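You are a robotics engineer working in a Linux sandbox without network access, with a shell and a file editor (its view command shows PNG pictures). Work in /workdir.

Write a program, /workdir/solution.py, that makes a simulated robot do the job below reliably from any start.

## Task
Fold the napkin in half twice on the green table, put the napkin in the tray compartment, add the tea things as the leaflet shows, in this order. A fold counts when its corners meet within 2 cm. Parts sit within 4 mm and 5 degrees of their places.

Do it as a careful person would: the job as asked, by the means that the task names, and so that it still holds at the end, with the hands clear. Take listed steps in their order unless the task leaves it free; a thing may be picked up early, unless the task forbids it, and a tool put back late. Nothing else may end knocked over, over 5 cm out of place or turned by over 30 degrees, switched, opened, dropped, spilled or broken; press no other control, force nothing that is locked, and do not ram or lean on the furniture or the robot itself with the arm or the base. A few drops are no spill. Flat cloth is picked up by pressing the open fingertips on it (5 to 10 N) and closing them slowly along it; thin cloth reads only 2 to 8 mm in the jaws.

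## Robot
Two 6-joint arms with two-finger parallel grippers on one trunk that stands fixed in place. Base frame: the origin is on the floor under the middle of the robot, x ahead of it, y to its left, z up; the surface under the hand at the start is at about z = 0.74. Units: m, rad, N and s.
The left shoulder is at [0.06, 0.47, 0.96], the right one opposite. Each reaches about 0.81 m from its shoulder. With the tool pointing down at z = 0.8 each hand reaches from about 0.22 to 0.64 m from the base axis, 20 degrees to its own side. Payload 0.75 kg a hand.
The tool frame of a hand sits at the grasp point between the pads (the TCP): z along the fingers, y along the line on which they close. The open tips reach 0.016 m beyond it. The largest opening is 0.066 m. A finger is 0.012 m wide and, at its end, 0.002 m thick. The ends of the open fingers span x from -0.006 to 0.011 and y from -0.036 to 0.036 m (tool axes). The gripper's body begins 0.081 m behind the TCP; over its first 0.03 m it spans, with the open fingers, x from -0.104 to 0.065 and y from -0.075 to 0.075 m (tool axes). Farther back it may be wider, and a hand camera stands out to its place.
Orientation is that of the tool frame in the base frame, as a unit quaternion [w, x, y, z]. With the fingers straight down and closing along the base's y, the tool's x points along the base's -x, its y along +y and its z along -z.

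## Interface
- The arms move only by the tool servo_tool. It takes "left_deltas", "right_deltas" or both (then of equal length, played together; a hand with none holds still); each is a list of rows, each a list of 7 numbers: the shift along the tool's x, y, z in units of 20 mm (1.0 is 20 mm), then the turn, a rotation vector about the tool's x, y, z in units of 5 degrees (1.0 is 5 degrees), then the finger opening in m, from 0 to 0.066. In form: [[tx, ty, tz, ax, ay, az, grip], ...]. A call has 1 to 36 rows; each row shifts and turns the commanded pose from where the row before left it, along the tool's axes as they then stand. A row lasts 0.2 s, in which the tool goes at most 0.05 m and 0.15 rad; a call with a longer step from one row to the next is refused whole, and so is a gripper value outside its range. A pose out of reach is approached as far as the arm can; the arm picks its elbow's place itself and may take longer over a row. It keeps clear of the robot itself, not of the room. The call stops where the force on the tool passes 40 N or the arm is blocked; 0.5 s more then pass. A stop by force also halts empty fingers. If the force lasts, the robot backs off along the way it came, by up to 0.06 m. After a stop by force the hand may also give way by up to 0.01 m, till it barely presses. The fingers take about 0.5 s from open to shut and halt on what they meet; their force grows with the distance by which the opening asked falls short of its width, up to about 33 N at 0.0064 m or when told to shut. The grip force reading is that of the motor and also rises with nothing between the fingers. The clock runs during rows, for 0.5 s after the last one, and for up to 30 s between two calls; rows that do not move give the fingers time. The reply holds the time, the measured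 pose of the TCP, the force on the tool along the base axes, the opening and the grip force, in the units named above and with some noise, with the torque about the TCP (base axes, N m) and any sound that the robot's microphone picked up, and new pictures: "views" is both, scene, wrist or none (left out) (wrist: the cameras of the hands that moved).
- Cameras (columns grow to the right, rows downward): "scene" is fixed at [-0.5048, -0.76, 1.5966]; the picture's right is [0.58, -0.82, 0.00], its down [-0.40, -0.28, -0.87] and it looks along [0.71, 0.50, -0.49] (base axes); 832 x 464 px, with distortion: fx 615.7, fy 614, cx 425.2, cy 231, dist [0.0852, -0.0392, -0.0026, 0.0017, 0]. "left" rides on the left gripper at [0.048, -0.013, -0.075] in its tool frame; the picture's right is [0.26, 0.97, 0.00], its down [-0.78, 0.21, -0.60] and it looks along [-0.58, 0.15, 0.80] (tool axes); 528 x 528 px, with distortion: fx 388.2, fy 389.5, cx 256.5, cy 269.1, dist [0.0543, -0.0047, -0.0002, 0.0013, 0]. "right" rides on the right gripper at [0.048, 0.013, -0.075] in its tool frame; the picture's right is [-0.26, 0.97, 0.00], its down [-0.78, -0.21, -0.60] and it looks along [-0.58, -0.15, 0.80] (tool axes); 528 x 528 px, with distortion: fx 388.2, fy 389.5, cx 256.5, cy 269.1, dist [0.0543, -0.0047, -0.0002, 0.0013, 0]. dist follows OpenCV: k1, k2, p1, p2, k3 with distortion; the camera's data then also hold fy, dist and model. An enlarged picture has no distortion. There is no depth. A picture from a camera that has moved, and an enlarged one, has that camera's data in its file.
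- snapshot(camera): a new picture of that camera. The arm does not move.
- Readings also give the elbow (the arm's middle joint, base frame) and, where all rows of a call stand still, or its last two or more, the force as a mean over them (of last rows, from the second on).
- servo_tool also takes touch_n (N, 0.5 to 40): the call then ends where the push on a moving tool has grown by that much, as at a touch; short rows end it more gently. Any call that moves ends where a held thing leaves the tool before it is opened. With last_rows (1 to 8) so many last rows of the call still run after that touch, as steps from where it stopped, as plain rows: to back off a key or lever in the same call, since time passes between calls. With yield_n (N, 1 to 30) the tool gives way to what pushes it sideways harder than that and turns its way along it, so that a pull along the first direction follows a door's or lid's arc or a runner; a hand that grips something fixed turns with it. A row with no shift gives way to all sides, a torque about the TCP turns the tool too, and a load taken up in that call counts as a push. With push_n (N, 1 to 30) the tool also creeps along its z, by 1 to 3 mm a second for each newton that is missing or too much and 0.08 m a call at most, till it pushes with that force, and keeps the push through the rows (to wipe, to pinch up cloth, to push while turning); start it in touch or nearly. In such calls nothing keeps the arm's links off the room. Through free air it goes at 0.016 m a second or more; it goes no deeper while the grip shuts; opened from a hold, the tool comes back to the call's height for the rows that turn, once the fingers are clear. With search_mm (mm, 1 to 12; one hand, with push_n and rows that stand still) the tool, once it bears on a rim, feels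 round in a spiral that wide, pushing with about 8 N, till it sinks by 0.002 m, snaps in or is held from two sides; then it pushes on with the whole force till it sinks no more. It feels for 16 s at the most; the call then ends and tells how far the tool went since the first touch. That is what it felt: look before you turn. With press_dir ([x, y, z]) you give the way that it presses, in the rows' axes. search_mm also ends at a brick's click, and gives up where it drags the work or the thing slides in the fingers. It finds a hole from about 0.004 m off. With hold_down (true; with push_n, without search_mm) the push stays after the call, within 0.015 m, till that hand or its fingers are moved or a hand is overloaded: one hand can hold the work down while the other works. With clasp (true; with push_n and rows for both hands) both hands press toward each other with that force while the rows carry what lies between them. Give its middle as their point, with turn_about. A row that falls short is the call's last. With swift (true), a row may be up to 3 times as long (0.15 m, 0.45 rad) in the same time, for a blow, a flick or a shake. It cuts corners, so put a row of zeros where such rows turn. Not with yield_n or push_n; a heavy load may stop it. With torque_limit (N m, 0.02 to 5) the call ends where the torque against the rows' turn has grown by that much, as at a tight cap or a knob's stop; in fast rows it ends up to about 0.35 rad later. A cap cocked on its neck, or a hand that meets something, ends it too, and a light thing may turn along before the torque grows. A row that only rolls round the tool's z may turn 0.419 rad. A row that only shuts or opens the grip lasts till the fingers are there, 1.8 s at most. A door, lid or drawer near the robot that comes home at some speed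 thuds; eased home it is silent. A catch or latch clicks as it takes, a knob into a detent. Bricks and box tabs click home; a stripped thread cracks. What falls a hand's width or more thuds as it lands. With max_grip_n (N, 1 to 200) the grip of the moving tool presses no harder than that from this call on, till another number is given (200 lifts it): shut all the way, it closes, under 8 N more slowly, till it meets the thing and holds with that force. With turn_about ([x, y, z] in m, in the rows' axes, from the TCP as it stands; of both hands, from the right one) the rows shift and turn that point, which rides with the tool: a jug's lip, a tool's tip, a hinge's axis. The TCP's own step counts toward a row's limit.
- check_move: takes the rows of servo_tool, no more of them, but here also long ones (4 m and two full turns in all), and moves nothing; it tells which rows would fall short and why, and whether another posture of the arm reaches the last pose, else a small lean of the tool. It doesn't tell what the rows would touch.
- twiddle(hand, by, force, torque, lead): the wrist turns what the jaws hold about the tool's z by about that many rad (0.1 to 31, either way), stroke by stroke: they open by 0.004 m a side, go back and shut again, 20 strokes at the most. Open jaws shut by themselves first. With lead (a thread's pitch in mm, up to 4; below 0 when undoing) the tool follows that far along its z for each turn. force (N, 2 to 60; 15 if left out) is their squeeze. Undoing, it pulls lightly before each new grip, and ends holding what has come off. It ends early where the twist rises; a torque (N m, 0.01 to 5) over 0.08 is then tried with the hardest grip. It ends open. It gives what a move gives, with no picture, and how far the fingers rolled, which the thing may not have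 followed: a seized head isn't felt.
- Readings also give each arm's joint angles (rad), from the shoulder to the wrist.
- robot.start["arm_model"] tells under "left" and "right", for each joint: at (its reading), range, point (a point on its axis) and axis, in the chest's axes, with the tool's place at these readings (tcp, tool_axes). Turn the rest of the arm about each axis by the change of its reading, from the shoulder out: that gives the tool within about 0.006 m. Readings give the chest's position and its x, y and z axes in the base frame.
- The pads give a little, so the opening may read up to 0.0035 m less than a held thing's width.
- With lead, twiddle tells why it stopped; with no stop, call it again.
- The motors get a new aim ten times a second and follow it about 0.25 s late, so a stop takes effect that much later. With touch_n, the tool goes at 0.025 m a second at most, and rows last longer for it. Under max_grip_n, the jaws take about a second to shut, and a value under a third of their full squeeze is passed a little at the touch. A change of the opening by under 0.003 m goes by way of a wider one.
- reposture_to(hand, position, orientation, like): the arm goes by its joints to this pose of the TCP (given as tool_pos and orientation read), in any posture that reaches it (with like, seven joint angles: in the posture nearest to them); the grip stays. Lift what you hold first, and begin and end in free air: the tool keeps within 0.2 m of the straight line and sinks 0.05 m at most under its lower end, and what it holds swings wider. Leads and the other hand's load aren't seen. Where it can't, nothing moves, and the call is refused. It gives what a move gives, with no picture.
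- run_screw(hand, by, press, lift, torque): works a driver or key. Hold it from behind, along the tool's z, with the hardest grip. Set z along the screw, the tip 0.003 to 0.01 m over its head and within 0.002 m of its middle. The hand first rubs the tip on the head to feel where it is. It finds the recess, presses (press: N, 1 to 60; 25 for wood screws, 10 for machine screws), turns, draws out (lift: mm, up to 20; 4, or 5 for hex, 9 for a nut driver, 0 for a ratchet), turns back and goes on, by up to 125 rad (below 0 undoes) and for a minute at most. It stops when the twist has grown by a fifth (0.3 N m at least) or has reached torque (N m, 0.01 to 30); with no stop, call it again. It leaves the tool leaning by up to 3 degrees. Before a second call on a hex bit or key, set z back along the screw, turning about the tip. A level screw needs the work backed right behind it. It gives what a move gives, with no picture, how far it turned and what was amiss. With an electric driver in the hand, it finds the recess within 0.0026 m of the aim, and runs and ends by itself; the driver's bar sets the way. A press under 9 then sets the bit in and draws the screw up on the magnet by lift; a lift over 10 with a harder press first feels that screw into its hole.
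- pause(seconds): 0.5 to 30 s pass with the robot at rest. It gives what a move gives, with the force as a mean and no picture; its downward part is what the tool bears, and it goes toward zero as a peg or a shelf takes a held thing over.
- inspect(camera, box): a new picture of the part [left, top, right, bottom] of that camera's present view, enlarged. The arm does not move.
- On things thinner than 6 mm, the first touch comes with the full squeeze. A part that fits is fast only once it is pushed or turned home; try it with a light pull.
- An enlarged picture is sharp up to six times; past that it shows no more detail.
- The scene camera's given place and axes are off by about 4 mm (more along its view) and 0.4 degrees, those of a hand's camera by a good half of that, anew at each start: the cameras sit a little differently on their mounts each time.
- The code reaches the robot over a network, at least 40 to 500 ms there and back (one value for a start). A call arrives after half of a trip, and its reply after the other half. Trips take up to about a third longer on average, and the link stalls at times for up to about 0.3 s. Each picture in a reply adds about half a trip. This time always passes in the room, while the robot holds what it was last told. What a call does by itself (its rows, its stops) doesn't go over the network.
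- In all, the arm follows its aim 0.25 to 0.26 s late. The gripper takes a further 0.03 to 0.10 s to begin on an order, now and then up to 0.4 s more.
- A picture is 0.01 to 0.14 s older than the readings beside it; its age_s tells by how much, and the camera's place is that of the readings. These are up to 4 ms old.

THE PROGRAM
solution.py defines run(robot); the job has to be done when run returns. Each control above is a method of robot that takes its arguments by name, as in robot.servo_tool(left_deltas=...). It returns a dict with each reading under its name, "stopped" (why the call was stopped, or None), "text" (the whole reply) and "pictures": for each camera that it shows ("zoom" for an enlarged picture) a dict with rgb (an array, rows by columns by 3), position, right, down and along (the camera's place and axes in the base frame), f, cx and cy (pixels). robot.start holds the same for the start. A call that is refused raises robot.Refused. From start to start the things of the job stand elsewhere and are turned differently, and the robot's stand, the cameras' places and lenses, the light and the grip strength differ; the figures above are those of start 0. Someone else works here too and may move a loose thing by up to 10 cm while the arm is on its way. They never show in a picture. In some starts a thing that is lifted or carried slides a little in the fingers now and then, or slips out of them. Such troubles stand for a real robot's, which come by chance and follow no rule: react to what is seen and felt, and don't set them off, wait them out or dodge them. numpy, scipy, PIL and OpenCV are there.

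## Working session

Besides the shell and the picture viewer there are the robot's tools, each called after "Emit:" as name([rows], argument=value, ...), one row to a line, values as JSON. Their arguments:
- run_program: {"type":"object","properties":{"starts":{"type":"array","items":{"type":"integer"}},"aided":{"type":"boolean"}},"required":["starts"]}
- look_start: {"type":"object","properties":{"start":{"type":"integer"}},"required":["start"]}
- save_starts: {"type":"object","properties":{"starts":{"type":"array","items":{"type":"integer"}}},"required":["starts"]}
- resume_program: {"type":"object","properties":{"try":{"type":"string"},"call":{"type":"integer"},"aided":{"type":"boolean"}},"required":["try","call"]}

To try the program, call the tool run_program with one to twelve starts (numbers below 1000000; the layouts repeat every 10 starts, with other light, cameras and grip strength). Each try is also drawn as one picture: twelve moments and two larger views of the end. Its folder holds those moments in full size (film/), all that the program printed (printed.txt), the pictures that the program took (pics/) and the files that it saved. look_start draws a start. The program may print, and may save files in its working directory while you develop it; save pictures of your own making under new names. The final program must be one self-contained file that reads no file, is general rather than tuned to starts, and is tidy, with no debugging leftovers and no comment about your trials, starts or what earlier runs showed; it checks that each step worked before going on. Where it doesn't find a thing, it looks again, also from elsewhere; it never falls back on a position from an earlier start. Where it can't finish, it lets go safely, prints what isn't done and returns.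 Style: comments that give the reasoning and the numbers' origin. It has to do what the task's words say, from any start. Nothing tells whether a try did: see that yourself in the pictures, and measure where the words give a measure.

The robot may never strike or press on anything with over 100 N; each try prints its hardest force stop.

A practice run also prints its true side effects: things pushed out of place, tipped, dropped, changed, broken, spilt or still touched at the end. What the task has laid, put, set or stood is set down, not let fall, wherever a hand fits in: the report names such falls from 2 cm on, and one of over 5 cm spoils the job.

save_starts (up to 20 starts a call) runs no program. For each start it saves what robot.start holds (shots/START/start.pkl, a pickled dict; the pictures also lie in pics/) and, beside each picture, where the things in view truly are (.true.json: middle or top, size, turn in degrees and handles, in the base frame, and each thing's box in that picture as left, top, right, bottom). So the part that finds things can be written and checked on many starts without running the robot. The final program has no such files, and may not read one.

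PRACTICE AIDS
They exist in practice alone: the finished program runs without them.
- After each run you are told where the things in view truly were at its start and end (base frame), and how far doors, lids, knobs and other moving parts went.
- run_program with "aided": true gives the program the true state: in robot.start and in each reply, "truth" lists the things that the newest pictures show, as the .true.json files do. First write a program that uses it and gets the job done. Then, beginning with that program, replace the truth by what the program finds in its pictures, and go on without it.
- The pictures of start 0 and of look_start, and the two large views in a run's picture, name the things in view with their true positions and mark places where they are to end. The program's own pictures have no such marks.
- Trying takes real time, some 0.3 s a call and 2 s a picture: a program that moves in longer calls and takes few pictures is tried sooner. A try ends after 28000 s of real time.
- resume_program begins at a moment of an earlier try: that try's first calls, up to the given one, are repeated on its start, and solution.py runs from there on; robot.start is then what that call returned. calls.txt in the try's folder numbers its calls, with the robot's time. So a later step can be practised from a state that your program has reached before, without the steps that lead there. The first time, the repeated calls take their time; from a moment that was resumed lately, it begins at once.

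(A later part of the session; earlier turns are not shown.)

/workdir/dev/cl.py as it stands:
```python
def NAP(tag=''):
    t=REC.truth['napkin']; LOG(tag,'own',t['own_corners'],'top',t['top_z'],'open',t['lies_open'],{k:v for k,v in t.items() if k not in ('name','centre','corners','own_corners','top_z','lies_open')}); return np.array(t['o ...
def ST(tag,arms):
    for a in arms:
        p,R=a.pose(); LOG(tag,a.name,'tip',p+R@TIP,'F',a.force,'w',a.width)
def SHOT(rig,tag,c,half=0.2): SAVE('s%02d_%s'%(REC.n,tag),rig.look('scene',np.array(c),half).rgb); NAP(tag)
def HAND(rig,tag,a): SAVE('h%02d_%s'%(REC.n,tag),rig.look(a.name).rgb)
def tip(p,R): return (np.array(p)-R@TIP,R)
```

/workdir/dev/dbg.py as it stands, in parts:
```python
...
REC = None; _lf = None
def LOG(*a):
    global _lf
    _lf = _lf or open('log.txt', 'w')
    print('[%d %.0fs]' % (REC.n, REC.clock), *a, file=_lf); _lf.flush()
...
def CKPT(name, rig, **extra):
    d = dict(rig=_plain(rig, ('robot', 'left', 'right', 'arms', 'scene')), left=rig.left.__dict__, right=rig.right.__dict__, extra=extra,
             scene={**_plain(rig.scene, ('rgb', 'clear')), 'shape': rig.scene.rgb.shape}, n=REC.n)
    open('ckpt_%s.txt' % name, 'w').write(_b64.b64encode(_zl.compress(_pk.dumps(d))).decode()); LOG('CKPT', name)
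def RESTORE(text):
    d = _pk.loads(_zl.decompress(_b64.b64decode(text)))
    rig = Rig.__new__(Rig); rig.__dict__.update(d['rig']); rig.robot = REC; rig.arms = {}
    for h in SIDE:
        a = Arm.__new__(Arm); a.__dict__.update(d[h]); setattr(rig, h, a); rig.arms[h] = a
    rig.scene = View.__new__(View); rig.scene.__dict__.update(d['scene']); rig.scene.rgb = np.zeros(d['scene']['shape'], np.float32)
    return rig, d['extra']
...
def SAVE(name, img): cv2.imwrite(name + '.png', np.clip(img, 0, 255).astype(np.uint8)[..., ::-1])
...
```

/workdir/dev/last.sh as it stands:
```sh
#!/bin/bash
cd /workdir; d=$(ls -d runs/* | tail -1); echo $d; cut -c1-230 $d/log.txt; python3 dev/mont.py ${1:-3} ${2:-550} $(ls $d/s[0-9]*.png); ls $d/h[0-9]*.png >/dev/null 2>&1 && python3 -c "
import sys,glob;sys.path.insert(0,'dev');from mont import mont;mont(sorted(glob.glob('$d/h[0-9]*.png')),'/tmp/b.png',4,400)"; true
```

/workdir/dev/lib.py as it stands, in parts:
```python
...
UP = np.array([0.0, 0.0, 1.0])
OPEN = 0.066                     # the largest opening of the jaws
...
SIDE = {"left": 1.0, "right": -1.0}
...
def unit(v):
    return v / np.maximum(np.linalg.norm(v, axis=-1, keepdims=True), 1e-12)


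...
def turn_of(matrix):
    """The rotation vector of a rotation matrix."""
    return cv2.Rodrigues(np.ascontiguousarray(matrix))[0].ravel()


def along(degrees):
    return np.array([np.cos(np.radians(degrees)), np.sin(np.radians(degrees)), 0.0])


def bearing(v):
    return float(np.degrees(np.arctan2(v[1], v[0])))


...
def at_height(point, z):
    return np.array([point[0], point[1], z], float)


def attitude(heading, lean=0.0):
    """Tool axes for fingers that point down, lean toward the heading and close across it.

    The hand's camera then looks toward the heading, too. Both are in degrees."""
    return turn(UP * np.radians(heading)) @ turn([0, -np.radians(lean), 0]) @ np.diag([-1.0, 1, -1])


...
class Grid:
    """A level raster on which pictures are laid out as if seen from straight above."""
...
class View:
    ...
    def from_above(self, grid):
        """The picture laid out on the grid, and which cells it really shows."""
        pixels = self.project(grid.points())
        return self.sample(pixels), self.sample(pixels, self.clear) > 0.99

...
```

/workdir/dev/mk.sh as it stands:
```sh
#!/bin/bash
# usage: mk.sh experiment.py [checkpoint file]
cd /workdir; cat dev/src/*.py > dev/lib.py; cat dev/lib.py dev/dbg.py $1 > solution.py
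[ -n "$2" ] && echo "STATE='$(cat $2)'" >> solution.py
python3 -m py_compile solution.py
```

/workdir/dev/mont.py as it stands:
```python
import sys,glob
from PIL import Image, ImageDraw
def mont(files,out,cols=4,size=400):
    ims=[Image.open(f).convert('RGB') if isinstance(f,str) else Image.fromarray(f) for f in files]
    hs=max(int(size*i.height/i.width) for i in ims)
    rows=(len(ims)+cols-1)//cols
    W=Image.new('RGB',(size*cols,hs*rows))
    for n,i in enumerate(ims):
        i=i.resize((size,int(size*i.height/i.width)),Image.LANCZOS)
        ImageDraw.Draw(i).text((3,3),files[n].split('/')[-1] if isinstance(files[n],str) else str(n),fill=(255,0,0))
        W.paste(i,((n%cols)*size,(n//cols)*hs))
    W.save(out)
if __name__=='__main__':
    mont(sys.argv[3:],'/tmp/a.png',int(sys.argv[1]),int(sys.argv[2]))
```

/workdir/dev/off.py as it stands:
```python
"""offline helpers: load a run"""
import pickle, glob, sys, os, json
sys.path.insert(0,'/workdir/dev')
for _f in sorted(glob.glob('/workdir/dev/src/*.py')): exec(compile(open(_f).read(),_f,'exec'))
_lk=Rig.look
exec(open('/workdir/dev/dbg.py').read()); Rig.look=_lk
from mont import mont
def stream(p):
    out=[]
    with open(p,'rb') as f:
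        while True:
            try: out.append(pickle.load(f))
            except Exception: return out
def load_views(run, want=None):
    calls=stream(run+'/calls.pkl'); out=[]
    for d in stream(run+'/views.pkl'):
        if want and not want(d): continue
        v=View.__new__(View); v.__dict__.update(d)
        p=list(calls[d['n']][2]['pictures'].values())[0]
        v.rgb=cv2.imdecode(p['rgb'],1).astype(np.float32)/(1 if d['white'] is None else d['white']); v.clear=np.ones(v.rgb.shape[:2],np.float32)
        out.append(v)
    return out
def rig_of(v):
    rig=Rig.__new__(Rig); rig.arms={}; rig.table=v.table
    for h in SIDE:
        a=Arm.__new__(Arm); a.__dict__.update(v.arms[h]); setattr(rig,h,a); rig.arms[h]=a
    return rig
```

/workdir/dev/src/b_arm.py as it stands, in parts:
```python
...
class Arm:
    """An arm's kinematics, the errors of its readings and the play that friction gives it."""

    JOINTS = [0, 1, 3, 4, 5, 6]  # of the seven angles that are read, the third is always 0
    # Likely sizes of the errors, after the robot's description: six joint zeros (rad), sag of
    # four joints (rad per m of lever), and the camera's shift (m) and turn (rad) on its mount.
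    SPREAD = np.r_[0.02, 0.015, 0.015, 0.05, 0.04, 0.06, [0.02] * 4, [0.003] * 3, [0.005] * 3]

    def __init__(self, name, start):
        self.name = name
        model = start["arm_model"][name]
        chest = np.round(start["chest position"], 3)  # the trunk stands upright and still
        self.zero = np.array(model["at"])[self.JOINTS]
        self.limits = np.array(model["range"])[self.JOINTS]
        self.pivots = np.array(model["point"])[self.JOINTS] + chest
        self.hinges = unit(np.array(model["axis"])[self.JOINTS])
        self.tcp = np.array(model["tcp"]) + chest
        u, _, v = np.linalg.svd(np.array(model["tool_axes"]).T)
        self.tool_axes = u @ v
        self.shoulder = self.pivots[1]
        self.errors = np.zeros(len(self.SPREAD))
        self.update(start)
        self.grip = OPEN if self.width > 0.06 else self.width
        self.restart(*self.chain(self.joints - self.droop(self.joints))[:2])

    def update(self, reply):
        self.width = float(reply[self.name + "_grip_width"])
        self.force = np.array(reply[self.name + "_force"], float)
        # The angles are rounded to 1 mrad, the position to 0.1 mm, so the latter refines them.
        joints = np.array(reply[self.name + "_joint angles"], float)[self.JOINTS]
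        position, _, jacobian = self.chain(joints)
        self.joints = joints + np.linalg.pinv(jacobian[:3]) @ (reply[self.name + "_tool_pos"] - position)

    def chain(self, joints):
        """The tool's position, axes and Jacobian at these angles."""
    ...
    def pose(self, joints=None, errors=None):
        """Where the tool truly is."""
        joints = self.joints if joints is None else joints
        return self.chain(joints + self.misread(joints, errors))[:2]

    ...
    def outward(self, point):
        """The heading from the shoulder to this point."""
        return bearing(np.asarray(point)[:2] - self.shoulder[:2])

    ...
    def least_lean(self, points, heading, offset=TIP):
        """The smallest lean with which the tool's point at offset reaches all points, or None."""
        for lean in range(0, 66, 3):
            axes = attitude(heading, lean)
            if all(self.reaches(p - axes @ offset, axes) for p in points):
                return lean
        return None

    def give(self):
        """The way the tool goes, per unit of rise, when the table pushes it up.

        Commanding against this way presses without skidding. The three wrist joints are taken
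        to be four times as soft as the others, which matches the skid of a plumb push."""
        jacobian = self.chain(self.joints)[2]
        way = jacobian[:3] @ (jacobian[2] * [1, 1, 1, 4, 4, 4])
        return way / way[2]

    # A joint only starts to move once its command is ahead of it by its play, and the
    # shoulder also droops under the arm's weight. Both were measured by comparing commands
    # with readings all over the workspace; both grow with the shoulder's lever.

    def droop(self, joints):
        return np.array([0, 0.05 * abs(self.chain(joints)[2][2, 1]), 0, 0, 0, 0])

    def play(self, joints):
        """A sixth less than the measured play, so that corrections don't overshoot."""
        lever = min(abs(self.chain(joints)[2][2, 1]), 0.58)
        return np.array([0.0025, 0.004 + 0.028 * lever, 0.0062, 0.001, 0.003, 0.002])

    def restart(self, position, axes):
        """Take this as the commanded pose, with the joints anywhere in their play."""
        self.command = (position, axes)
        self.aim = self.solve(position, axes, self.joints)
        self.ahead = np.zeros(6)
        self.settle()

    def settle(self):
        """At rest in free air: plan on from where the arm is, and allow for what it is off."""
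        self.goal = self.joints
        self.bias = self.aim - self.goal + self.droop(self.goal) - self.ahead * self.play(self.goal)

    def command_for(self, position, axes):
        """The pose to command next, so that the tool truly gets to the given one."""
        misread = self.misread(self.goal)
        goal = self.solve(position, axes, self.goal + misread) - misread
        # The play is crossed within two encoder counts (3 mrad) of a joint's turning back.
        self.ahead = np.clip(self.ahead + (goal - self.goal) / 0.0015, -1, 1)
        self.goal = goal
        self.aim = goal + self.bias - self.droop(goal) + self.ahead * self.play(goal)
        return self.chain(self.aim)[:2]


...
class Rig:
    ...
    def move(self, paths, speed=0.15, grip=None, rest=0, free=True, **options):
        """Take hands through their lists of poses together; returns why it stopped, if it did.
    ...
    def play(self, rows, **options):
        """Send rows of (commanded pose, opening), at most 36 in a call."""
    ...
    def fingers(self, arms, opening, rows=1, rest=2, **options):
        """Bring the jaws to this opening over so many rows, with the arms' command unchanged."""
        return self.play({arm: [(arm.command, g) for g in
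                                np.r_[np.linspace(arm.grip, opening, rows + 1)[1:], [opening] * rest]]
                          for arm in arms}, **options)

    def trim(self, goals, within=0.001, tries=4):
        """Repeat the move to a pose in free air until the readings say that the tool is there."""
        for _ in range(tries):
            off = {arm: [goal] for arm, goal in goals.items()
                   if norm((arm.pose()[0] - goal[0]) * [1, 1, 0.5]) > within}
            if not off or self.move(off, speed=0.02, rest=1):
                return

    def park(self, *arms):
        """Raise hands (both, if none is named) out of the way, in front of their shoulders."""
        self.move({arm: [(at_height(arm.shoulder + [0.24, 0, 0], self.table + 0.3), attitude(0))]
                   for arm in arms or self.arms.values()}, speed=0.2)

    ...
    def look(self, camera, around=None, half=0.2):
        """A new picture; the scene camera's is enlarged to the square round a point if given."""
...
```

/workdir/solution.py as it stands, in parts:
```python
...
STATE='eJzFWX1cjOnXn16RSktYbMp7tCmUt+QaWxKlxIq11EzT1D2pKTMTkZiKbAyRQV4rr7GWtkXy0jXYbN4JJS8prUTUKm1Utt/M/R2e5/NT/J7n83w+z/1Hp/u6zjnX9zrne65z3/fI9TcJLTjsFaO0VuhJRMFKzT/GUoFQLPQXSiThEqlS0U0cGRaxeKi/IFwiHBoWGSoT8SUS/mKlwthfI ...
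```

View /tmp/a.png

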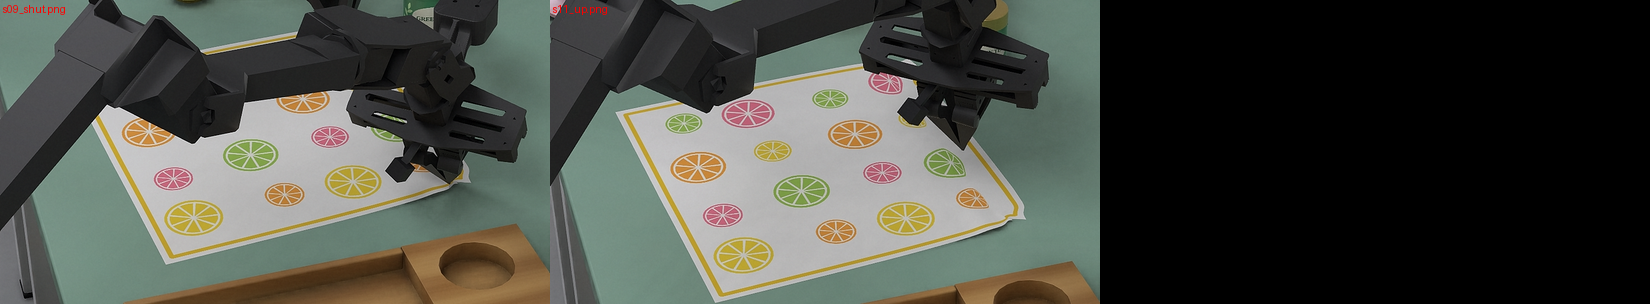

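View /tmp/b.png

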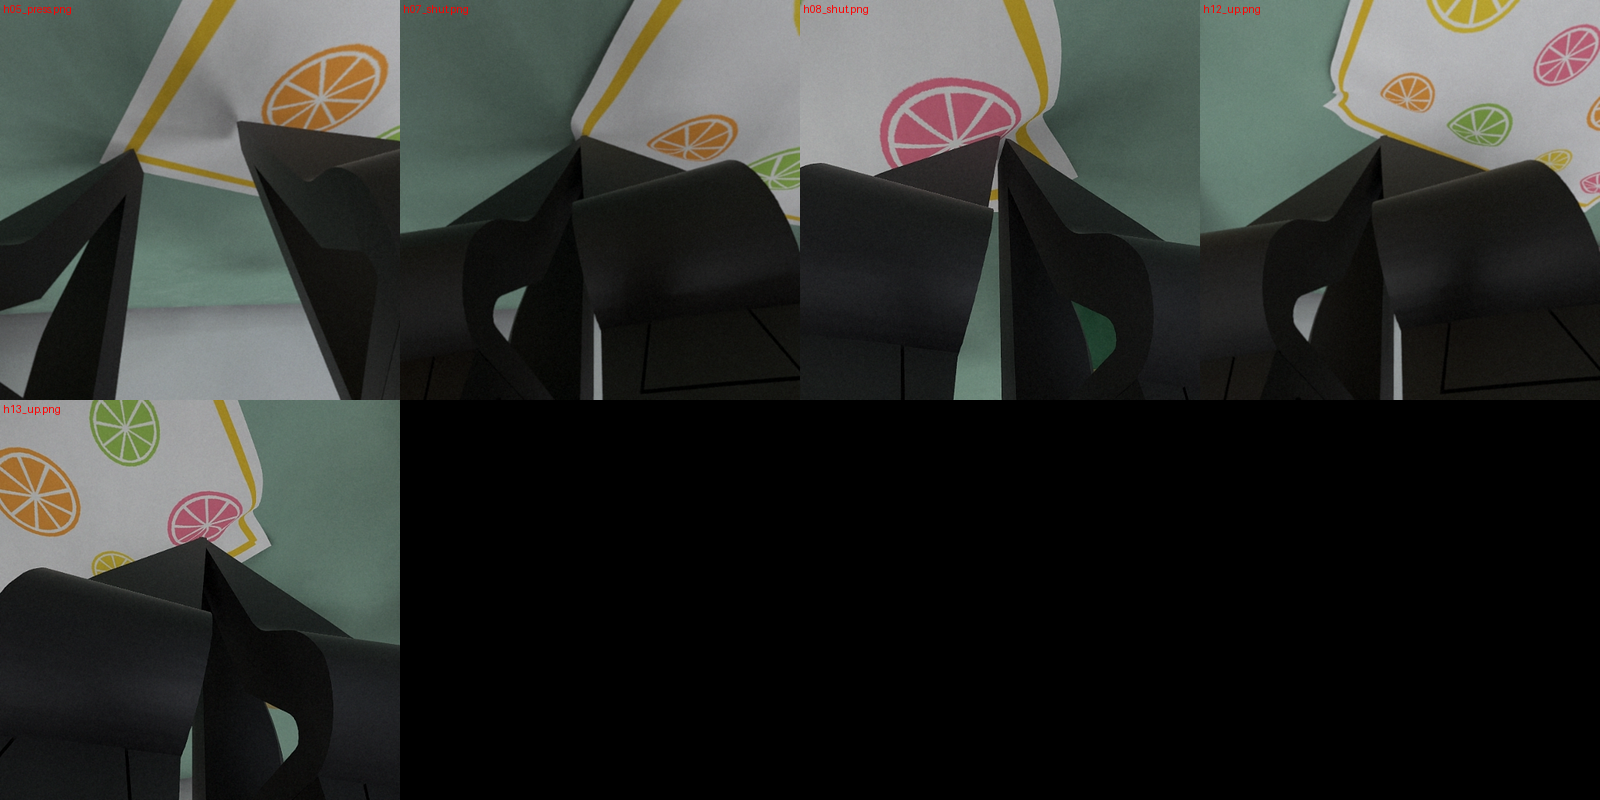

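```bash
cd /workdir && cat > /tmp/t.py <<'E'
exec(open('/workdir/dev/off.py').read())
X=[];Y=[]
for run in ['runs/007_start1','runs/009_start1','runs/010_start1','runs/006_start0','runs/006_start8']:
    calls=stream(run+'/calls.pkl'); seen=set()
    for d in stream(run+'/views.pkl'):
        k=d['n']
        while calls[k][0] not in('servo_tool','start'): k-=1
        if k in seen: continue
        seen.add(k)
        r=calls[k][2]
        for h in SIDE:
            a=Arm.__new__(Arm); a.__dict__.update(d['arms'][h])
            J=a.chain(a.joints)[2]
            X.append(np.r_[a.aim-a.joints,J[2],int(run[-1]),h=='left']); Y.append(J[:3].T@np.r_[r[h+'_force']])
X=np.array(X);Y=np.array(Y)
for st in (1,0,8):
 for h in (0,1):
  s=(X[:,12]==st)&(X[:,13]==h)
  for j in range(3):
    A=np.c_[X[s,j],X[s,6+j],np.ones(s.sum())]; c=np.linalg.lstsq(A,Y[s,j],rcond=None)[0]
    print(st,h,j,c,'res',np.std(A@c-Y[s,j]).round(3),'range',Y[s,j].min().round(2),Y[s,j].max().round(2))
s=(X[:,12]==1)&(X[:,13]==1)
print(np.c_[X[s][:,[1,7]],Y[s,1],X[s][:,[2,8]],Y[s,2]])
E
python3 /tmp/t.py
```

```text
1 0 0 [ 1.004   0.     -0.1008] res 0.473 range -1.0 1.01
1 0 1 [-20.6248  11.2241   4.3873] res 2.32 range -7.8 2.7
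1 0 2 [-177.1079  -11.0999   -2.4425] res 2.953 range -7.08 6.1
1 1 0 [-69.0066   0.      -0.077 ] res 0.361 range -0.9 0.72
1 1 1 [ 0.7184 13.48    5.2168] res 1.875 range -7.47 2.35
1 1 2 [-200.0375    6.4681    2.2887] res 2.327 range -7.43 5.58
0 0 0 [-48.6799   0.      -0.2639] res 0.29 range -0.69 0.5
0 0 1 [-19.3063   1.8959   1.0604] res 1.608 range -2.92 4.25
0 0 2 [-149.3672   46.5833   13.2377] res 2.358 range -4.29 5.8
0 1 0 [-25.3347   0.      -0.1135] res 0.16 range -0.45 0.23
0 1 1 [-19.2244   0.0327   0.3638] res 0.815 range -0.76 3.01
0 1 2 [-90.3395  36.516   11.1973] res 2.042 range -3.45 4.69
8 0 0 [-93.1626   0.      -0.3564] res 0.275 range -1.0 0.37
8 0 1 [-9.4495  1.7623  1.3895] res 1.82 range -3.14 4.07
8 0 2 [-302.0603   23.6101    6.6161] res 2.0 range -4.84 6.45
8 1 0 [-79.9276   0.      -0.3747] res 0.389 range -1.21 0.45
8 1 1 [11.115  -0.7275  0.8846] res 0.67 range -0.21 2.18
8 1 2 [-153.0562   37.4434   11.0395] res 2.468 range -3.9 5.21
[[-0.0424 -0.3564  0.059   0.0099 -0.2968 -3.721 ]
 [-0.0035 -0.3941  0.734  -0.0214 -0.294   4.124 ]
 [-0.0028 -0.4677  1.9937 -0.0221 -0.2374  5.5096]
 [-0.0141 -0.5264  2.3483  0.0012 -0.2961  5.5815]
 [-0.0444 -0.4598 -0.337   0.0083 -0.3204 -4.3627]
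 [-0.0125 -0.3901  1.2684 -0.0059 -0.2241  4.5569]
 [-0.0327 -0.2876  0.3547  0.0118 -0.2435 -3.4916]
 [-0.0233 -0.2372  1.6693 -0.0169 -0.2982  2.1607]
 [ 0.0031 -0.6264 -3.3008  0.0035 -0.3319  2.0755]
 [-0.0069 -0.6304 -7.4744  0.0216 -0.3351 -4.2764]
 [-0.0671 -0.5834 -1.4882  0.0261 -0.3261 -5.9056]
 [-0.0445 -0.4149 -0.2944  0.0159 -0.2594 -4.195 ]
 [-0.0028 -0.3879 -2.3953  0.0086 -0.2016 -2.5054]
 [-0.0064 -0.3874 -0.1221  0.0064 -0.2002  1.1284]
 [-0.0002 -0.2362  0.8061 -0.0108 -0.3002  3.8276]
 [-0.0607 -0.6141 -5.4203  0.0504 -0.3157 -7.4309]
 [-0.0499 -0.6135 -3.0772  0.0281 -0.3157 -4.0001]
 [-0.0581 -0.5781 -2.1807  0.0132 -0.3099 -6.5024]]
```

```bash
cd /workdir && cat >> dev/cl.py <<'E'
def low(p,R): return (np.array(p)-R@np.array([0.008,0,0.0156]),R)
def pinch(rig,a,p,A,w,force=7,steps=8,tag='',shots=True):
    rig.move({a:[low(p+UP*0.06,A),low(p+UP*0.012,A)]},grip=w,rest=1)
    rig.trim({a:low(p+UP*0.008,A)},0.0015); ST('hover',[a])
    d=(a.command[1].T@-unit(a.give())).round(4).tolist()
    rig.fingers([a],w,rows=1,rest=12,push_n=force,press_dir=d); ST('press',[a])
    rig.fingers([a],0,rows=steps,rest=2,push_n=force,press_dir=d); ST('shut',[a])
def resync(a):
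    ah=a.ahead; a.restart(a.chain(a.joints-a.droop(a.joints)+a.ahead*a.play(a.joints))[0],a.command[1]); a.ahead=ah; a.settle()
E
cat dev/cl.py > dev/e8.py; cat >> dev/e8.py <<'E'
def main(robot):
    rig,ex=RESTORE(STATE); m=ex['middle']; L,R=rig.left,rig.right
    C=np.array([[0.306, 0.191, 0.741], [0.323, -0.128, 0.741], [0.642, -0.111, 0.741], [0.625, 0.208, 0.741]])
    for a,k,w,hd in ((L,3,0.05,-42),(R,2,0.05,48),(R,1,0.035,-42),(L,0,0.066,48)):
        p=at_height(C[k]+unit(C.mean(0)-C[k])*(w/2+0.014)-along(hd)*0.004,0.741)
        A=attitude(hd,a.least_lean([p-UP*0.008],hd)); LOG(k,w,A[2,2])
        pinch(rig,a,p,A,w); HAND(rig,'shut',a); SHOT(rig,'shut',p,0.06)
        rig.move({a:[low(p+UP*0.06,A)]},speed=0.06,rest=1); resync(a); ST('up',[a]); HAND(rig,'up',a); SHOT(rig,'up',p+UP*0.02,0.06)
        rig.move({a:[low(p+UP*0.003,A)]},speed=0.06,rest=1); rig.fingers([a],0.03,rows=2)
        rig.move({a:[low(p+UP*0.1,A)]}); rig.park(a);  SHOT(rig,'end',p,0.06); C=NAP()
E
dev/mk.sh dev/e8.py runs/007_start1/ckpt_cal.txt
```

```text
(no output)
```

Emit:
resume_program(try="007_start1", call=22, aided=true)

```text
start 1: the program ran to its end; ended at 131 s after 63 calls; force stops 0; side effects: none; picture: runs/011_start1/film.png
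truly, at the start (base frame, m): napkin middle [0.474, 0.04, 0.74], its own corners [[0.306, 0.191, 0.74], [0.323, -0.128, 0.74], [0.642, -0.111, 0.74], [0.625, 0.208, 0.74]], 100% lying open; green table top [0.614, 0.0, 0.74], turned -90.0 degrees; tray compartment top [0.418, -0.315, 0.746], turned -90.0 degrees; pink tea beaker middle [0.69, 0.318, 0.785], turned -56.0 degrees; steel tea strainer middle [0.537, 0.449, 0.773], turned -92.0 degrees; panda lid middle [0.315, 0.407, 0.759], turned -72.0 degrees; green tea caddy middle [0.692, 0.176, 0.771], turned -94.0 degrees; yellow sugar pot middle [0.556, 0.322, 0.766], turned -77.0 degrees; yellow sugar lid middle [0.475, 0.318, 0.755], turned -106.0 degrees
truly, at the end (base frame, m): napkin middle [0.497, 0.043, 0.741], its own corners [[0.356, 0.174, 0.74], [0.355, -0.111, 0.74], [0.619, -0.095, 0.74], [0.622, 0.193, 0.74]], 94% lying open; green table top [0.614, 0.0, 0.74], turned -90.0 degrees; tray compartment top [0.418, -0.315, 0.746], turned -90.0 degrees; pink tea beaker middle [0.69, 0.318, 0.785], turned -56.0 degrees; steel tea strainer middle [0.537, 0.449, 0.773], turned -92.0 degrees; panda lid middle [0.315, 0.407, 0.759], turned -72.0 degrees; green tea caddy middle [0.692, 0.176, 0.771], turned -94.0 degrees; yellow sugar pot middle [0.556, 0.322, 0.766], turned -77.0 degrees; bamboo tea tray middle [0.466, -0.315, 0.752], turned -90.0 degrees
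```

```bash
cd /workdir && dev/last.sh 3 450
```

```text
runs/011_start1
[0 25s] 3 0.05 -0.9945218953682733
[3 32s] hover left tip [0.5995 0.178  0.7494] F [ 28.7 -14.8  -5.6] w 0.0498
[4 35s] press left tip [0.5947 0.1799 0.7425] F [ 21.7 -11.8   6.7] w 0.0495
[5 39s] shut left tip [0.5926 0.1788 0.7421] F [ 0.1  0.4 11.1] w 0.0017
[7 39s] shut own [[0.319, 0.21, 0.74], [0.336, -0.11, 0.74], [0.655, -0.093, 0.74], [0.602, 0.206, 0.74]] top 0.751 open 1.0 {}
[8 42s] up left tip [0.5795 0.1866 0.7568] F [14.3 -7.5 -5.7] w 0.0017
[10 42s] up own [[0.306, 0.204, 0.74], [0.34, -0.114, 0.74], [0.658, -0.08, 0.74], [0.585, 0.212, 0.743]] top 0.771 open 1.0 {}
[15 50s] end own [[0.327, 0.217, 0.74], [0.336, -0.103, 0.74], [0.656, -0.093, 0.74], [0.617, 0.21, 0.74]] top 0.753 open 1.0 {}
[15 50s]  own [[0.327, 0.217, 0.74], [0.336, -0.103, 0.74], [0.656, -0.093, 0.74], [0.617, 0.21, 0.74]] top 0.753 open 1.0 {}
[15 50s] 2 0.05 -0.838670567945424
[19 60s] hover right tip [ 0.6276 -0.068   0.7527] F [-3.6 -3.   2.5] w 0.0496
[20 63s] press right tip [ 0.6257 -0.0692  0.7452] F [18.3  9.6 10.1] w 0.0495
[21 67s] shut right tip [ 0.6224 -0.0664  0.7453] F [-7.4 -4.  12.9] w 0.0015
[23 67s] shut own [[0.338, 0.199, 0.74], [0.353, -0.12, 0.74], [0.624, -0.087, 0.74], [0.627, 0.196, 0.74]] top 0.753 open 0.97 {}
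[24 70s] up right tip [ 0.6134 -0.0741  0.7709] F [20.  13.9 -8.5] w 0.0015
[26 70s] up own [[0.344, 0.201, 0.74], [0.345, -0.119, 0.74], [0.603, -0.091, 0.754], [0.634, 0.187, 0.74]] top 0.776 open 0.96 {}
[31 80s] end own [[0.341, 0.196, 0.74], [0.355, -0.123, 0.74], [0.628, -0.094, 0.74], [0.631, 0.192, 0.74]] top 0.752 open 0.97 {}
[31 80s]  own [[0.341, 0.196, 0.74], [0.355, -0.123, 0.74], [0.628, -0.094, 0.74], [0.631, 0.192, 0.74]] top 0.752 open 0.97 {}
[31 80s] 1 0.035 -1.0
[36 89s] hover right tip [ 0.3762 -0.0994  0.7498] F [-2.8 -2.3 -5.7] w 0.0347
[37 92s] press right tip [ 0.3738 -0.1018  0.7429] F [11.3 11.  11.3] w 0.0342
[38 95s] shut right tip [ 0.3717 -0.1035  0.7418] F [ 3.1  3.  12.3] w 0.0
[40 95s] shut own [[0.341, 0.197, 0.74], [0.365, -0.112, 0.74], [0.628, -0.094, 0.74], [0.631, 0.192, 0.74]] top 0.753 open 0.97 {}
[41 98s] up right tip [ 0.3615 -0.1145  0.7659] F [ 7.   7.6 -7.3] w 0.0
[43 98s] up own [[0.336, 0.191, 0.74], [0.358, -0.121, 0.74], [0.625, -0.098, 0.74], [0.628, 0.19, 0.74]] top 0.753 open 0.97 {}
[48 107s] end own [[0.336, 0.191, 0.74], [0.361, -0.116, 0.74], [0.625, -0.098, 0.74], [0.628, 0.19, 0.74]] top 0.753 open 0.96 {}
[48 107s]  own [[0.336, 0.191, 0.74], [0.361, -0.116, 0.74], [0.625, -0.098, 0.74], [0.628, 0.19, 0.74]] top 0.753 open 0.96 {}
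[48 107s] 0 0.066 -1.0
[51 114s] hover left tip [0.3711 0.1589 0.7481] F [ 5.4 -4.1  0.1] w 0.066
[52 117s] press left tip [0.3672 0.1631 0.742 ] F [ 7.  -9.1 13.2] w 0.066
[53 120s] shut left tip [0.3664 0.1641 0.7415] F [ 4.5 -3.7 13.3] w 0.0
[55 120s] shut own [[0.365, 0.166, 0.74], [0.357, -0.113, 0.74], [0.621, -0.096, 0.74], [0.623, 0.192, 0.74]] top 0.754 open 0.93 {}
[56 123s] up left tip [0.3606 0.1702 0.7822] F [-1.   2.7 -7.7] w 0.0
[58 123s] up own [[0.356, 0.174, 0.74], [0.355, -0.111, 0.74], [0.619, -0.095, 0.74], [0.622, 0.193, 0.74]] top 0.754 open 0.94 {}
[63 131s] end own [[0.356, 0.174, 0.74], [0.355, -0.111, 0.74], [0.619, -0.095, 0.74], [0.622, 0.193, 0.74]] top 0.754 open 0.94 {}
[63 131s]  own [[0.356, 0.174, 0.74], [0.355, -0.111, 0.74], [0.619, -0.095, 0.74], [0.622, 0.193, 0.74]] top 0.754 open 0.94 {}
[63 131s] real time 204.24818587303162 cpu 2.045286643
```

View /tmp/a.png

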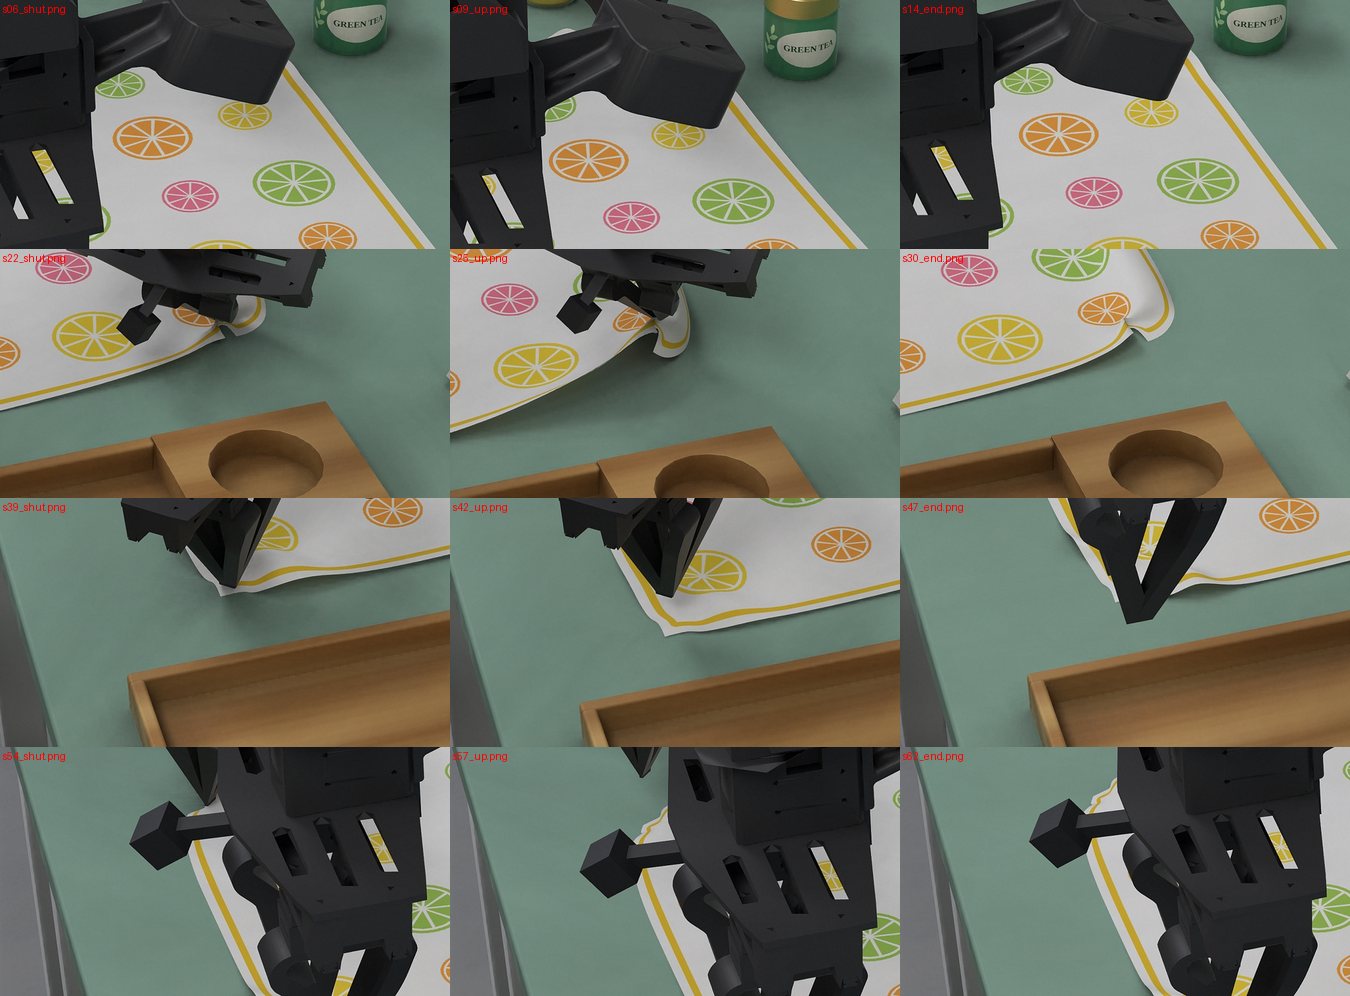

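View /tmp/b.png

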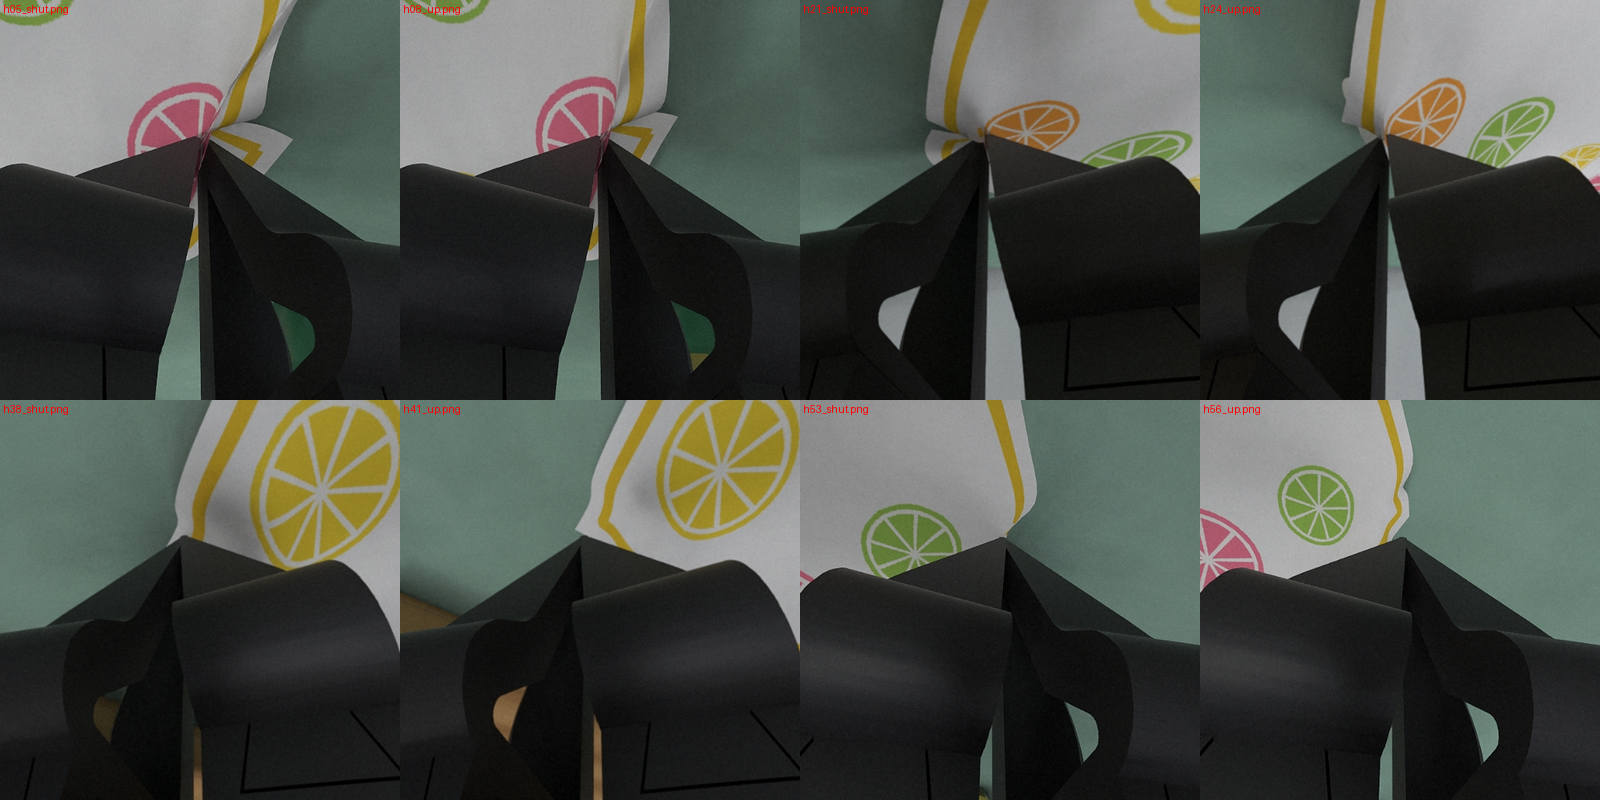

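```bash
cd /workdir && cat > /tmp/t.py <<'E'
exec(open('/workdir/dev/off.py').read())
run='runs/011_start1'
calls=stream(run+'/calls.pkl'); d=stream(run+'/views.pkl')[0]
for h,ks in (('left',(3,4,5,8)),('right',(19,20,21,24)),('right',(36,37,38,41)),('left',(51,52,53,56))):
    a=Arm.__new__(Arm); a.__dict__.update(d['arms'][h]); R0=None
    for k in ks:
        a.update(calls[k][2]); p,R=a.pose(); R0=R if R0 is None else R0
        print(h,k,'tilt',np.degrees(turn_of(R0.T@R)).round(1),'roll',np.degrees(R[2,1]).round(1),'Jz',a.chain(a.joints)[2][2].round(2),calls[k][2][h+'_torque'])
print(calls[5][2]['text'])
E
python3 /tmp/t.py
```

```text
left 3 tilt [0. 0. 0.] roll 0.0 Jz [-0.   -0.61 -0.31  0.01 -0.02 -0.  ] [0.15, 0.28, -0.01]
left 4 tilt [-0.7 -3.1  0.4] roll 0.7 Jz [-0.   -0.61 -0.32  0.01 -0.03 -0.  ] [0.05, 0.35, 0.01]
left 5 tilt [-0.5 -3.8  0.8] roll 0.6 Jz [-0.   -0.61 -0.32  0.01 -0.03 -0.  ] [0.08, -0.04, 0.01]
left 8 tilt [ 0.4 -0.4  0.8] roll -0.3 Jz [-0.   -0.59 -0.3   0.01 -0.02 -0.  ] [-0.15, -0.25, 0.0]
right 19 tilt [0. 0. 0.] roll -0.4 Jz [ 0.   -0.69 -0.39  0.02 -0.1  -0.  ] [0.03, 0.05, -0.01]
right 20 tilt [ 0.4 -2.8  1.1] roll -0.1 Jz [ 0.   -0.68 -0.39  0.03 -0.11 -0.  ] [0.08, 0.42, 0.09]
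right 21 tilt [ 0.2 -2.9 -0.1] roll -0.6 Jz [ 0.   -0.68 -0.39  0.03 -0.11 -0.  ] [0.19, -0.23, -0.08]
right 24 tilt [-0.6 -0.1 -0.2] roll -0.0 Jz [ 0.   -0.67 -0.38  0.03 -0.1  -0.  ] [0.16, -0.22, -0.05]
right 36 tilt [0. 0. 0.] roll -0.1 Jz [ 0.   -0.49 -0.24 -0.    0.   -0.  ] [0.15, -0.18, 0.05]
right 37 tilt [-3.8  0.1 -0. ] roll 3.7 Jz [ 0.   -0.48 -0.24 -0.   -0.01 -0.  ] [-0.27, 0.31, -0.01]
right 38 tilt [-3.9  0.3  0. ] roll 3.8 Jz [ 0.   -0.48 -0.24 -0.   -0.01 -0.  ] [-0.08, 0.1, 0.05]
right 41 tilt [-1.   0.1 -0.1] roll 0.9 Jz [ 0.   -0.47 -0.24 -0.   -0.   -0.  ] [0.18, -0.16, 0.01]
left 51 tilt [0. 0. 0.] roll -0.1 Jz [-0.   -0.44 -0.22  0.    0.    0.  ] [-0.16, -0.04, 0.06]
left 52 tilt [ 1.1  0.1 -0.1] roll -1.2 Jz [-0.   -0.43 -0.21  0.   -0.   -0.  ] [0.59, 0.65, -0.06]
left 53 tilt [1.1 0.2 0.1] roll -1.2 Jz [-0.   -0.43 -0.21  0.   -0.   -0.  ] [0.21, 0.18, -0.06]
left 56 tilt [-0.5  0.2 -0.6] roll 0.4 Jz [-0.   -0.42 -0.23  0.    0.    0.  ] [-0.14, -0.29, -0.05]
clock: 39.1
left_tool_pos: [0.5918, 0.1793, 0.7592]
left_orientation: [0.079, 0.39, 0.917, -0.037]
left_force: [0.1, 0.4, 11.1]
left_mean force: [8.75, -5.05, 10.79]
left_torque: [0.08, -0.04, 0.01]
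left_grip_width: 0.0017
left_grip_force: 33.1
left_joint angles: [0.48, 1.058, 0.0, 0.852, 0.07, 1.07, -0.354]
left_elbow: [0.3179, 0.3359, 1.0551]
right_tool_pos: [0.2997, -0.4702, 1.0428]
right_orientation: [0.004, 0.003, 1.0, 0.001]
right_force: [3.8, 0.2, -1.5]
right_mean force: [3.91, 0.34, -2.21]
right_torque: [0.03, -0.09, 0.03]
right_grip_width: 0.066
right_grip_force: 0.1
right_joint angles: [-0.002, -0.398, 0.0, 2.026, 0.002, 1.504, 0.002]
right_elbow: [-0.0011, -0.47, 1.26]
left joints allow a turn about the tool's z of: [2.618, -3.316]
chest position: [-0.0002, -0.0001, 0.96]
chest axes: [[1.0, 0.0, 0.0002], [0.0, 1.0, 0.0001], [-0.0002, -0.0001, 1.0]]
```

```bash
cd /workdir && python3 - <<'E'
p='dev/src/b_arm.py'; s=open(p).read()
i=s.index('    def give(self):'); j=s.index('    # A joint only starts')
s=s[:i]+s[j:]
s=s.replace('''[0.003] * 3, [0.005] * 3]

''','''[0.003] * 3, [0.005] * 3]
    # N m per rad, from how far the tool tilts when it presses on the table with a known force.
    STIFFNESS = np.array([80.0, 80, 80, 40, 40, 40])

''',1)
s=s.replace('''        self.update(start)
''','''        self.push = 0.0          # the force with which the tool is to press down
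        self.update(start)
''',1)
s=s.replace('''        self.aim = goal + self.bias - self.droop(goal) + self.ahead * self.play(goal)
''','''        self.aim = (goal + self.bias - self.droop(goal) + self.ahead * self.play(goal)
                    - self.push * self.chain(goal)[2][2] / self.STIFFNESS)
''',1)
s=s.replace('''    def trim(self''','''    def press(self, arms, force, rest=1):
        """Where the tools are, bring their downward push to this force over three rows.

        Each joint is wound up by its own share of the load, so the tool neither tilts nor skids."""
        rows = {arm: [] for arm in arms}
        for arm in arms:
            pose = arm.pose(arm.goal)
            for arm.push in np.linspace(arm.push, force, 4)[1:]:
                rows[arm].append((arm.command_for(*pose), arm.grip))
            rows[arm] += rows[arm][-1:] * rest
        return self.play(rows)

    def trim(self''',1)
open(p,'w').write(s)
s=open('dev/cl.py').read()
s=s[:s.index('def pinch')]+'''
def TOP(rig,a,c,tag='top',half=0.2,h=0.28):
    c=at_height(c,rig.table); hd=a.outward(c); A=attitude(hd,-15)
    rig.move({a:[(c-along(hd)*0.1+UP*h,A)]},grip=OPEN,rest=2,speed=0.2)
    v=rig.look(a.name); SAVE('s%02d_%s'%(REC.n,tag),np.rot90(v.from_above(Grid(c,half,0.0008))[0][:,:],1)[:,::-1]); return NAP(tag)
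def TRUE(rig): rig.look('scene'); return np.array([at_height(c,rig.table) for c in NAP()])
def pinch(rig,P,A,w,force=6,shift=None,n=8):
    rig.move({a:[low(P[a]+UP*0.06-along(a.outward(P[a]))*0.02,A[a]),low(P[a]+UP*0.016,A[a])] for a in P},grip=w,rest=1)
    rig.trim({a:low(P[a]+UP*0.008,A[a]) for a in P},0.002,2)
    rig.move({a:[low(P[a],A[a])] for a in P},speed=0.03,free=False); rig.press(P,force); ST('press',P)
    if shift is None: rig.fingers(P,0,rows=n)
    else:
        rig.move({a:[low(P[a]+shift[a]*(k+1)/n,A[a]) for k in range(n)] for a in P},grip=0,free=False,rest=2)
    ST('shut',P); rig.press(P,0,0)
'''
open('dev/cl.py','w').write(s)
E
cat > dev/e9b.py <<'E'
def main(robot):
    rig,ex=RESTORE(STATE); m=ex['middle']; L,R=rig.left,rig.right; L.push=R.push=0.
    P={};A={};hd={};lean={}; w=PAR['w']
    for a,k in ((R,2),(L,3)):
        C=TRUE(rig); s=SIDE[a.name]; ex_=unit(C[k]-C[3-k]); ey=np.cross(UP,ex_)*s
        hd[a]=bearing(ex_)-s*PAR['ang']; out=np.cross(UP,along(hd[a]))*s
        P[a]=C[k]-ex_*PAR['inner'][0]-ey*PAR['inner'][1]+out*w/2-along(hd[a])*0.004
        lean[a]=a.least_lean([P[a]-UP*0.015],hd[a]); A[a]=attitude(hd[a],lean[a]); LOG(lean[a])
        pinch(rig,{a:P[a]},A,w,PAR['F'],{a:-out*w*PAR['sh']}); P[a]=P[a]-out*w/2; HAND(rig,'shut',a)
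        rig.move({a:[low(P[a]+UP*0.03-ex_*0.01,A[a])]},speed=0.05,rest=1); ST('up',[a])
    if min(a.width for a in P)<0.0004: return
    C=TRUE(rig); ey=unit(C[0]-C[1]); ex_=np.cross(ey,UP)
    Q={a:C[k]+ex_*PAR['land'][0]-SIDE[a.name]*ey*PAR['land'][1] for a,k in((L,0),(R,1))}
    def arc(a,t,H=PAR['H']):
        s=t/np.pi
        return low((P[a]+Q[a])/2+(P[a]-Q[a])/2*np.cos(t)+UP*(H*np.sin(t)+0.008),attitude(hd[a]+s*(3-SIDE[a.name]*PAR['ang2']-hd[a]),lean[a]*(1-s)+s*PAR['lean']))
    rig.move({a:[arc(a,t) for t in np.linspace(0.4,2.0,9)] for a in P},speed=0.08,free=False); ST('mid',P); SHOT(rig,'mid',m)
    rig.move({a:[arc(a,t) for t in np.linspace(2.2,np.pi,6)] for a in P},speed=0.08,free=False); ST('down',P); SHOT(rig,'down',m-ex_*0.08); HAND(rig,'down',R); HAND(rig,'down',L)
    rig.fingers(P,0.03,rows=3); SHOT(rig,'open',m-ex_*0.08)
    rig.move({a:[low(Q[a]+UP*0.1-ex_*0.02,arc(a,np.pi)[1])] for a in P},speed=0.08); rig.park(L); C=TOP(rig,R,m-ex_*0.08); SHOT(rig,'end',m-ex_*0.08)
    LOG('MISS',C[3]-C[0],C[2]-C[1]); rig.park(); CKPT('fold1',rig,middle=m)
E
cat > dev/var.sh <<'E'
#!/bin/bash
# var.sh body.py "PAR dict" ckpt
cd /workdir; (cat dev/cl.py $1; echo "PAR=$2") > /tmp/exp.py; dev/mk.sh /tmp/exp.py $3
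E
chmod +x dev/var.sh; dev/var.sh dev/e9b.py "dict(w=0.045,ang=45,inner=(0.024,0.024),F=6,sh=0.5,land=(0.012,0.02),H=0.11,ang2=20,lean=30)" runs/007_start1/ckpt_cal.txt
```

```text
(no output)
```

Emit:
resume_program(try="007_start1", call=22, aided=true)

```text
start 1: the program ran to its end; ended at 74 s after 31 calls; force stops 0; side effects: none; picture: runs/012_start1/film.png
truly, at the start (base frame, m): napkin middle [0.474, 0.04, 0.74], its own corners [[0.306, 0.191, 0.74], [0.323, -0.128, 0.74], [0.642, -0.111, 0.74], [0.625, 0.208, 0.74]], 100% lying open; green table top [0.614, 0.0, 0.74], turned -90.0 degrees; tray compartment top [0.418, -0.315, 0.746], turned -90.0 degrees; pink tea beaker middle [0.69, 0.318, 0.785], turned -56.0 degrees; steel tea strainer middle [0.537, 0.449, 0.773], turned -92.0 degrees; panda lid middle [0.315, 0.407, 0.759], turned -72.0 degrees; green tea caddy middle [0.692, 0.176, 0.771], turned -94.0 degrees; yellow sugar pot middle [0.556, 0.322, 0.766], turned -77.0 degrees; yellow sugar lid middle [0.475, 0.318, 0.755], turned -106.0 degrees
truly, at the end (base frame, m): napkin middle [0.388, 0.037, 0.742], its own corners [[0.32, 0.193, 0.74], [0.34, -0.127, 0.74], [0.356, -0.098, 0.756], [0.344, 0.17, 0.745]], 44% lying open; green table top [0.614, 0.0, 0.74], turned -90.0 degrees; tray compartment top [0.418, -0.315, 0.746], turned -90.0 degrees; pink tea beaker middle [0.69, 0.318, 0.785], turned -56.0 degrees; steel tea strainer middle [0.537, 0.449, 0.773], turned -92.0 degrees; panda lid middle [0.315, 0.407, 0.759], turned -72.0 degrees; green tea caddy middle [0.692, 0.176, 0.771], turned -94.0 degrees; yellow sugar pot middle [0.556, 0.322, 0.766], turned -77.0 degrees; yellow sugar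 lid middle [0.475, 0.318, 0.755], turned -106.0 degrees; bamboo tea tray middle [0.466, -0.315, 0.752], turned -90.0 degrees
^^^^^^^^^^^^^^^^^^^^^^^^^^^^^^^^^^^^^^^^
  File "solution.py", line 326, in move
    ends = {a: a.command_for(*between(last[a], goals[a], k / count)) for a in paths}
               ~~~~~~~~~~~~~^^^^^^^^^^^^^^^^^^^^^^^^^^^^^^^^^^^^^^^^
  File "solution.py", line 277, in command_for
    goal = self.solve(position, axes, self.goal + misread) - misread
           ~~~~~~~~~~^^^^^^^^^^^^^^^^^^^^^^^^^^^^^^^^^^^^^
  File "solution.py", line 199, in solve
    raise Trouble(f"the {self.name} hand can't reach {np.round(position, 3)}")
<run_path>.Trouble: the right hand can't reach [ 0.34  -0.043  1.021]
```

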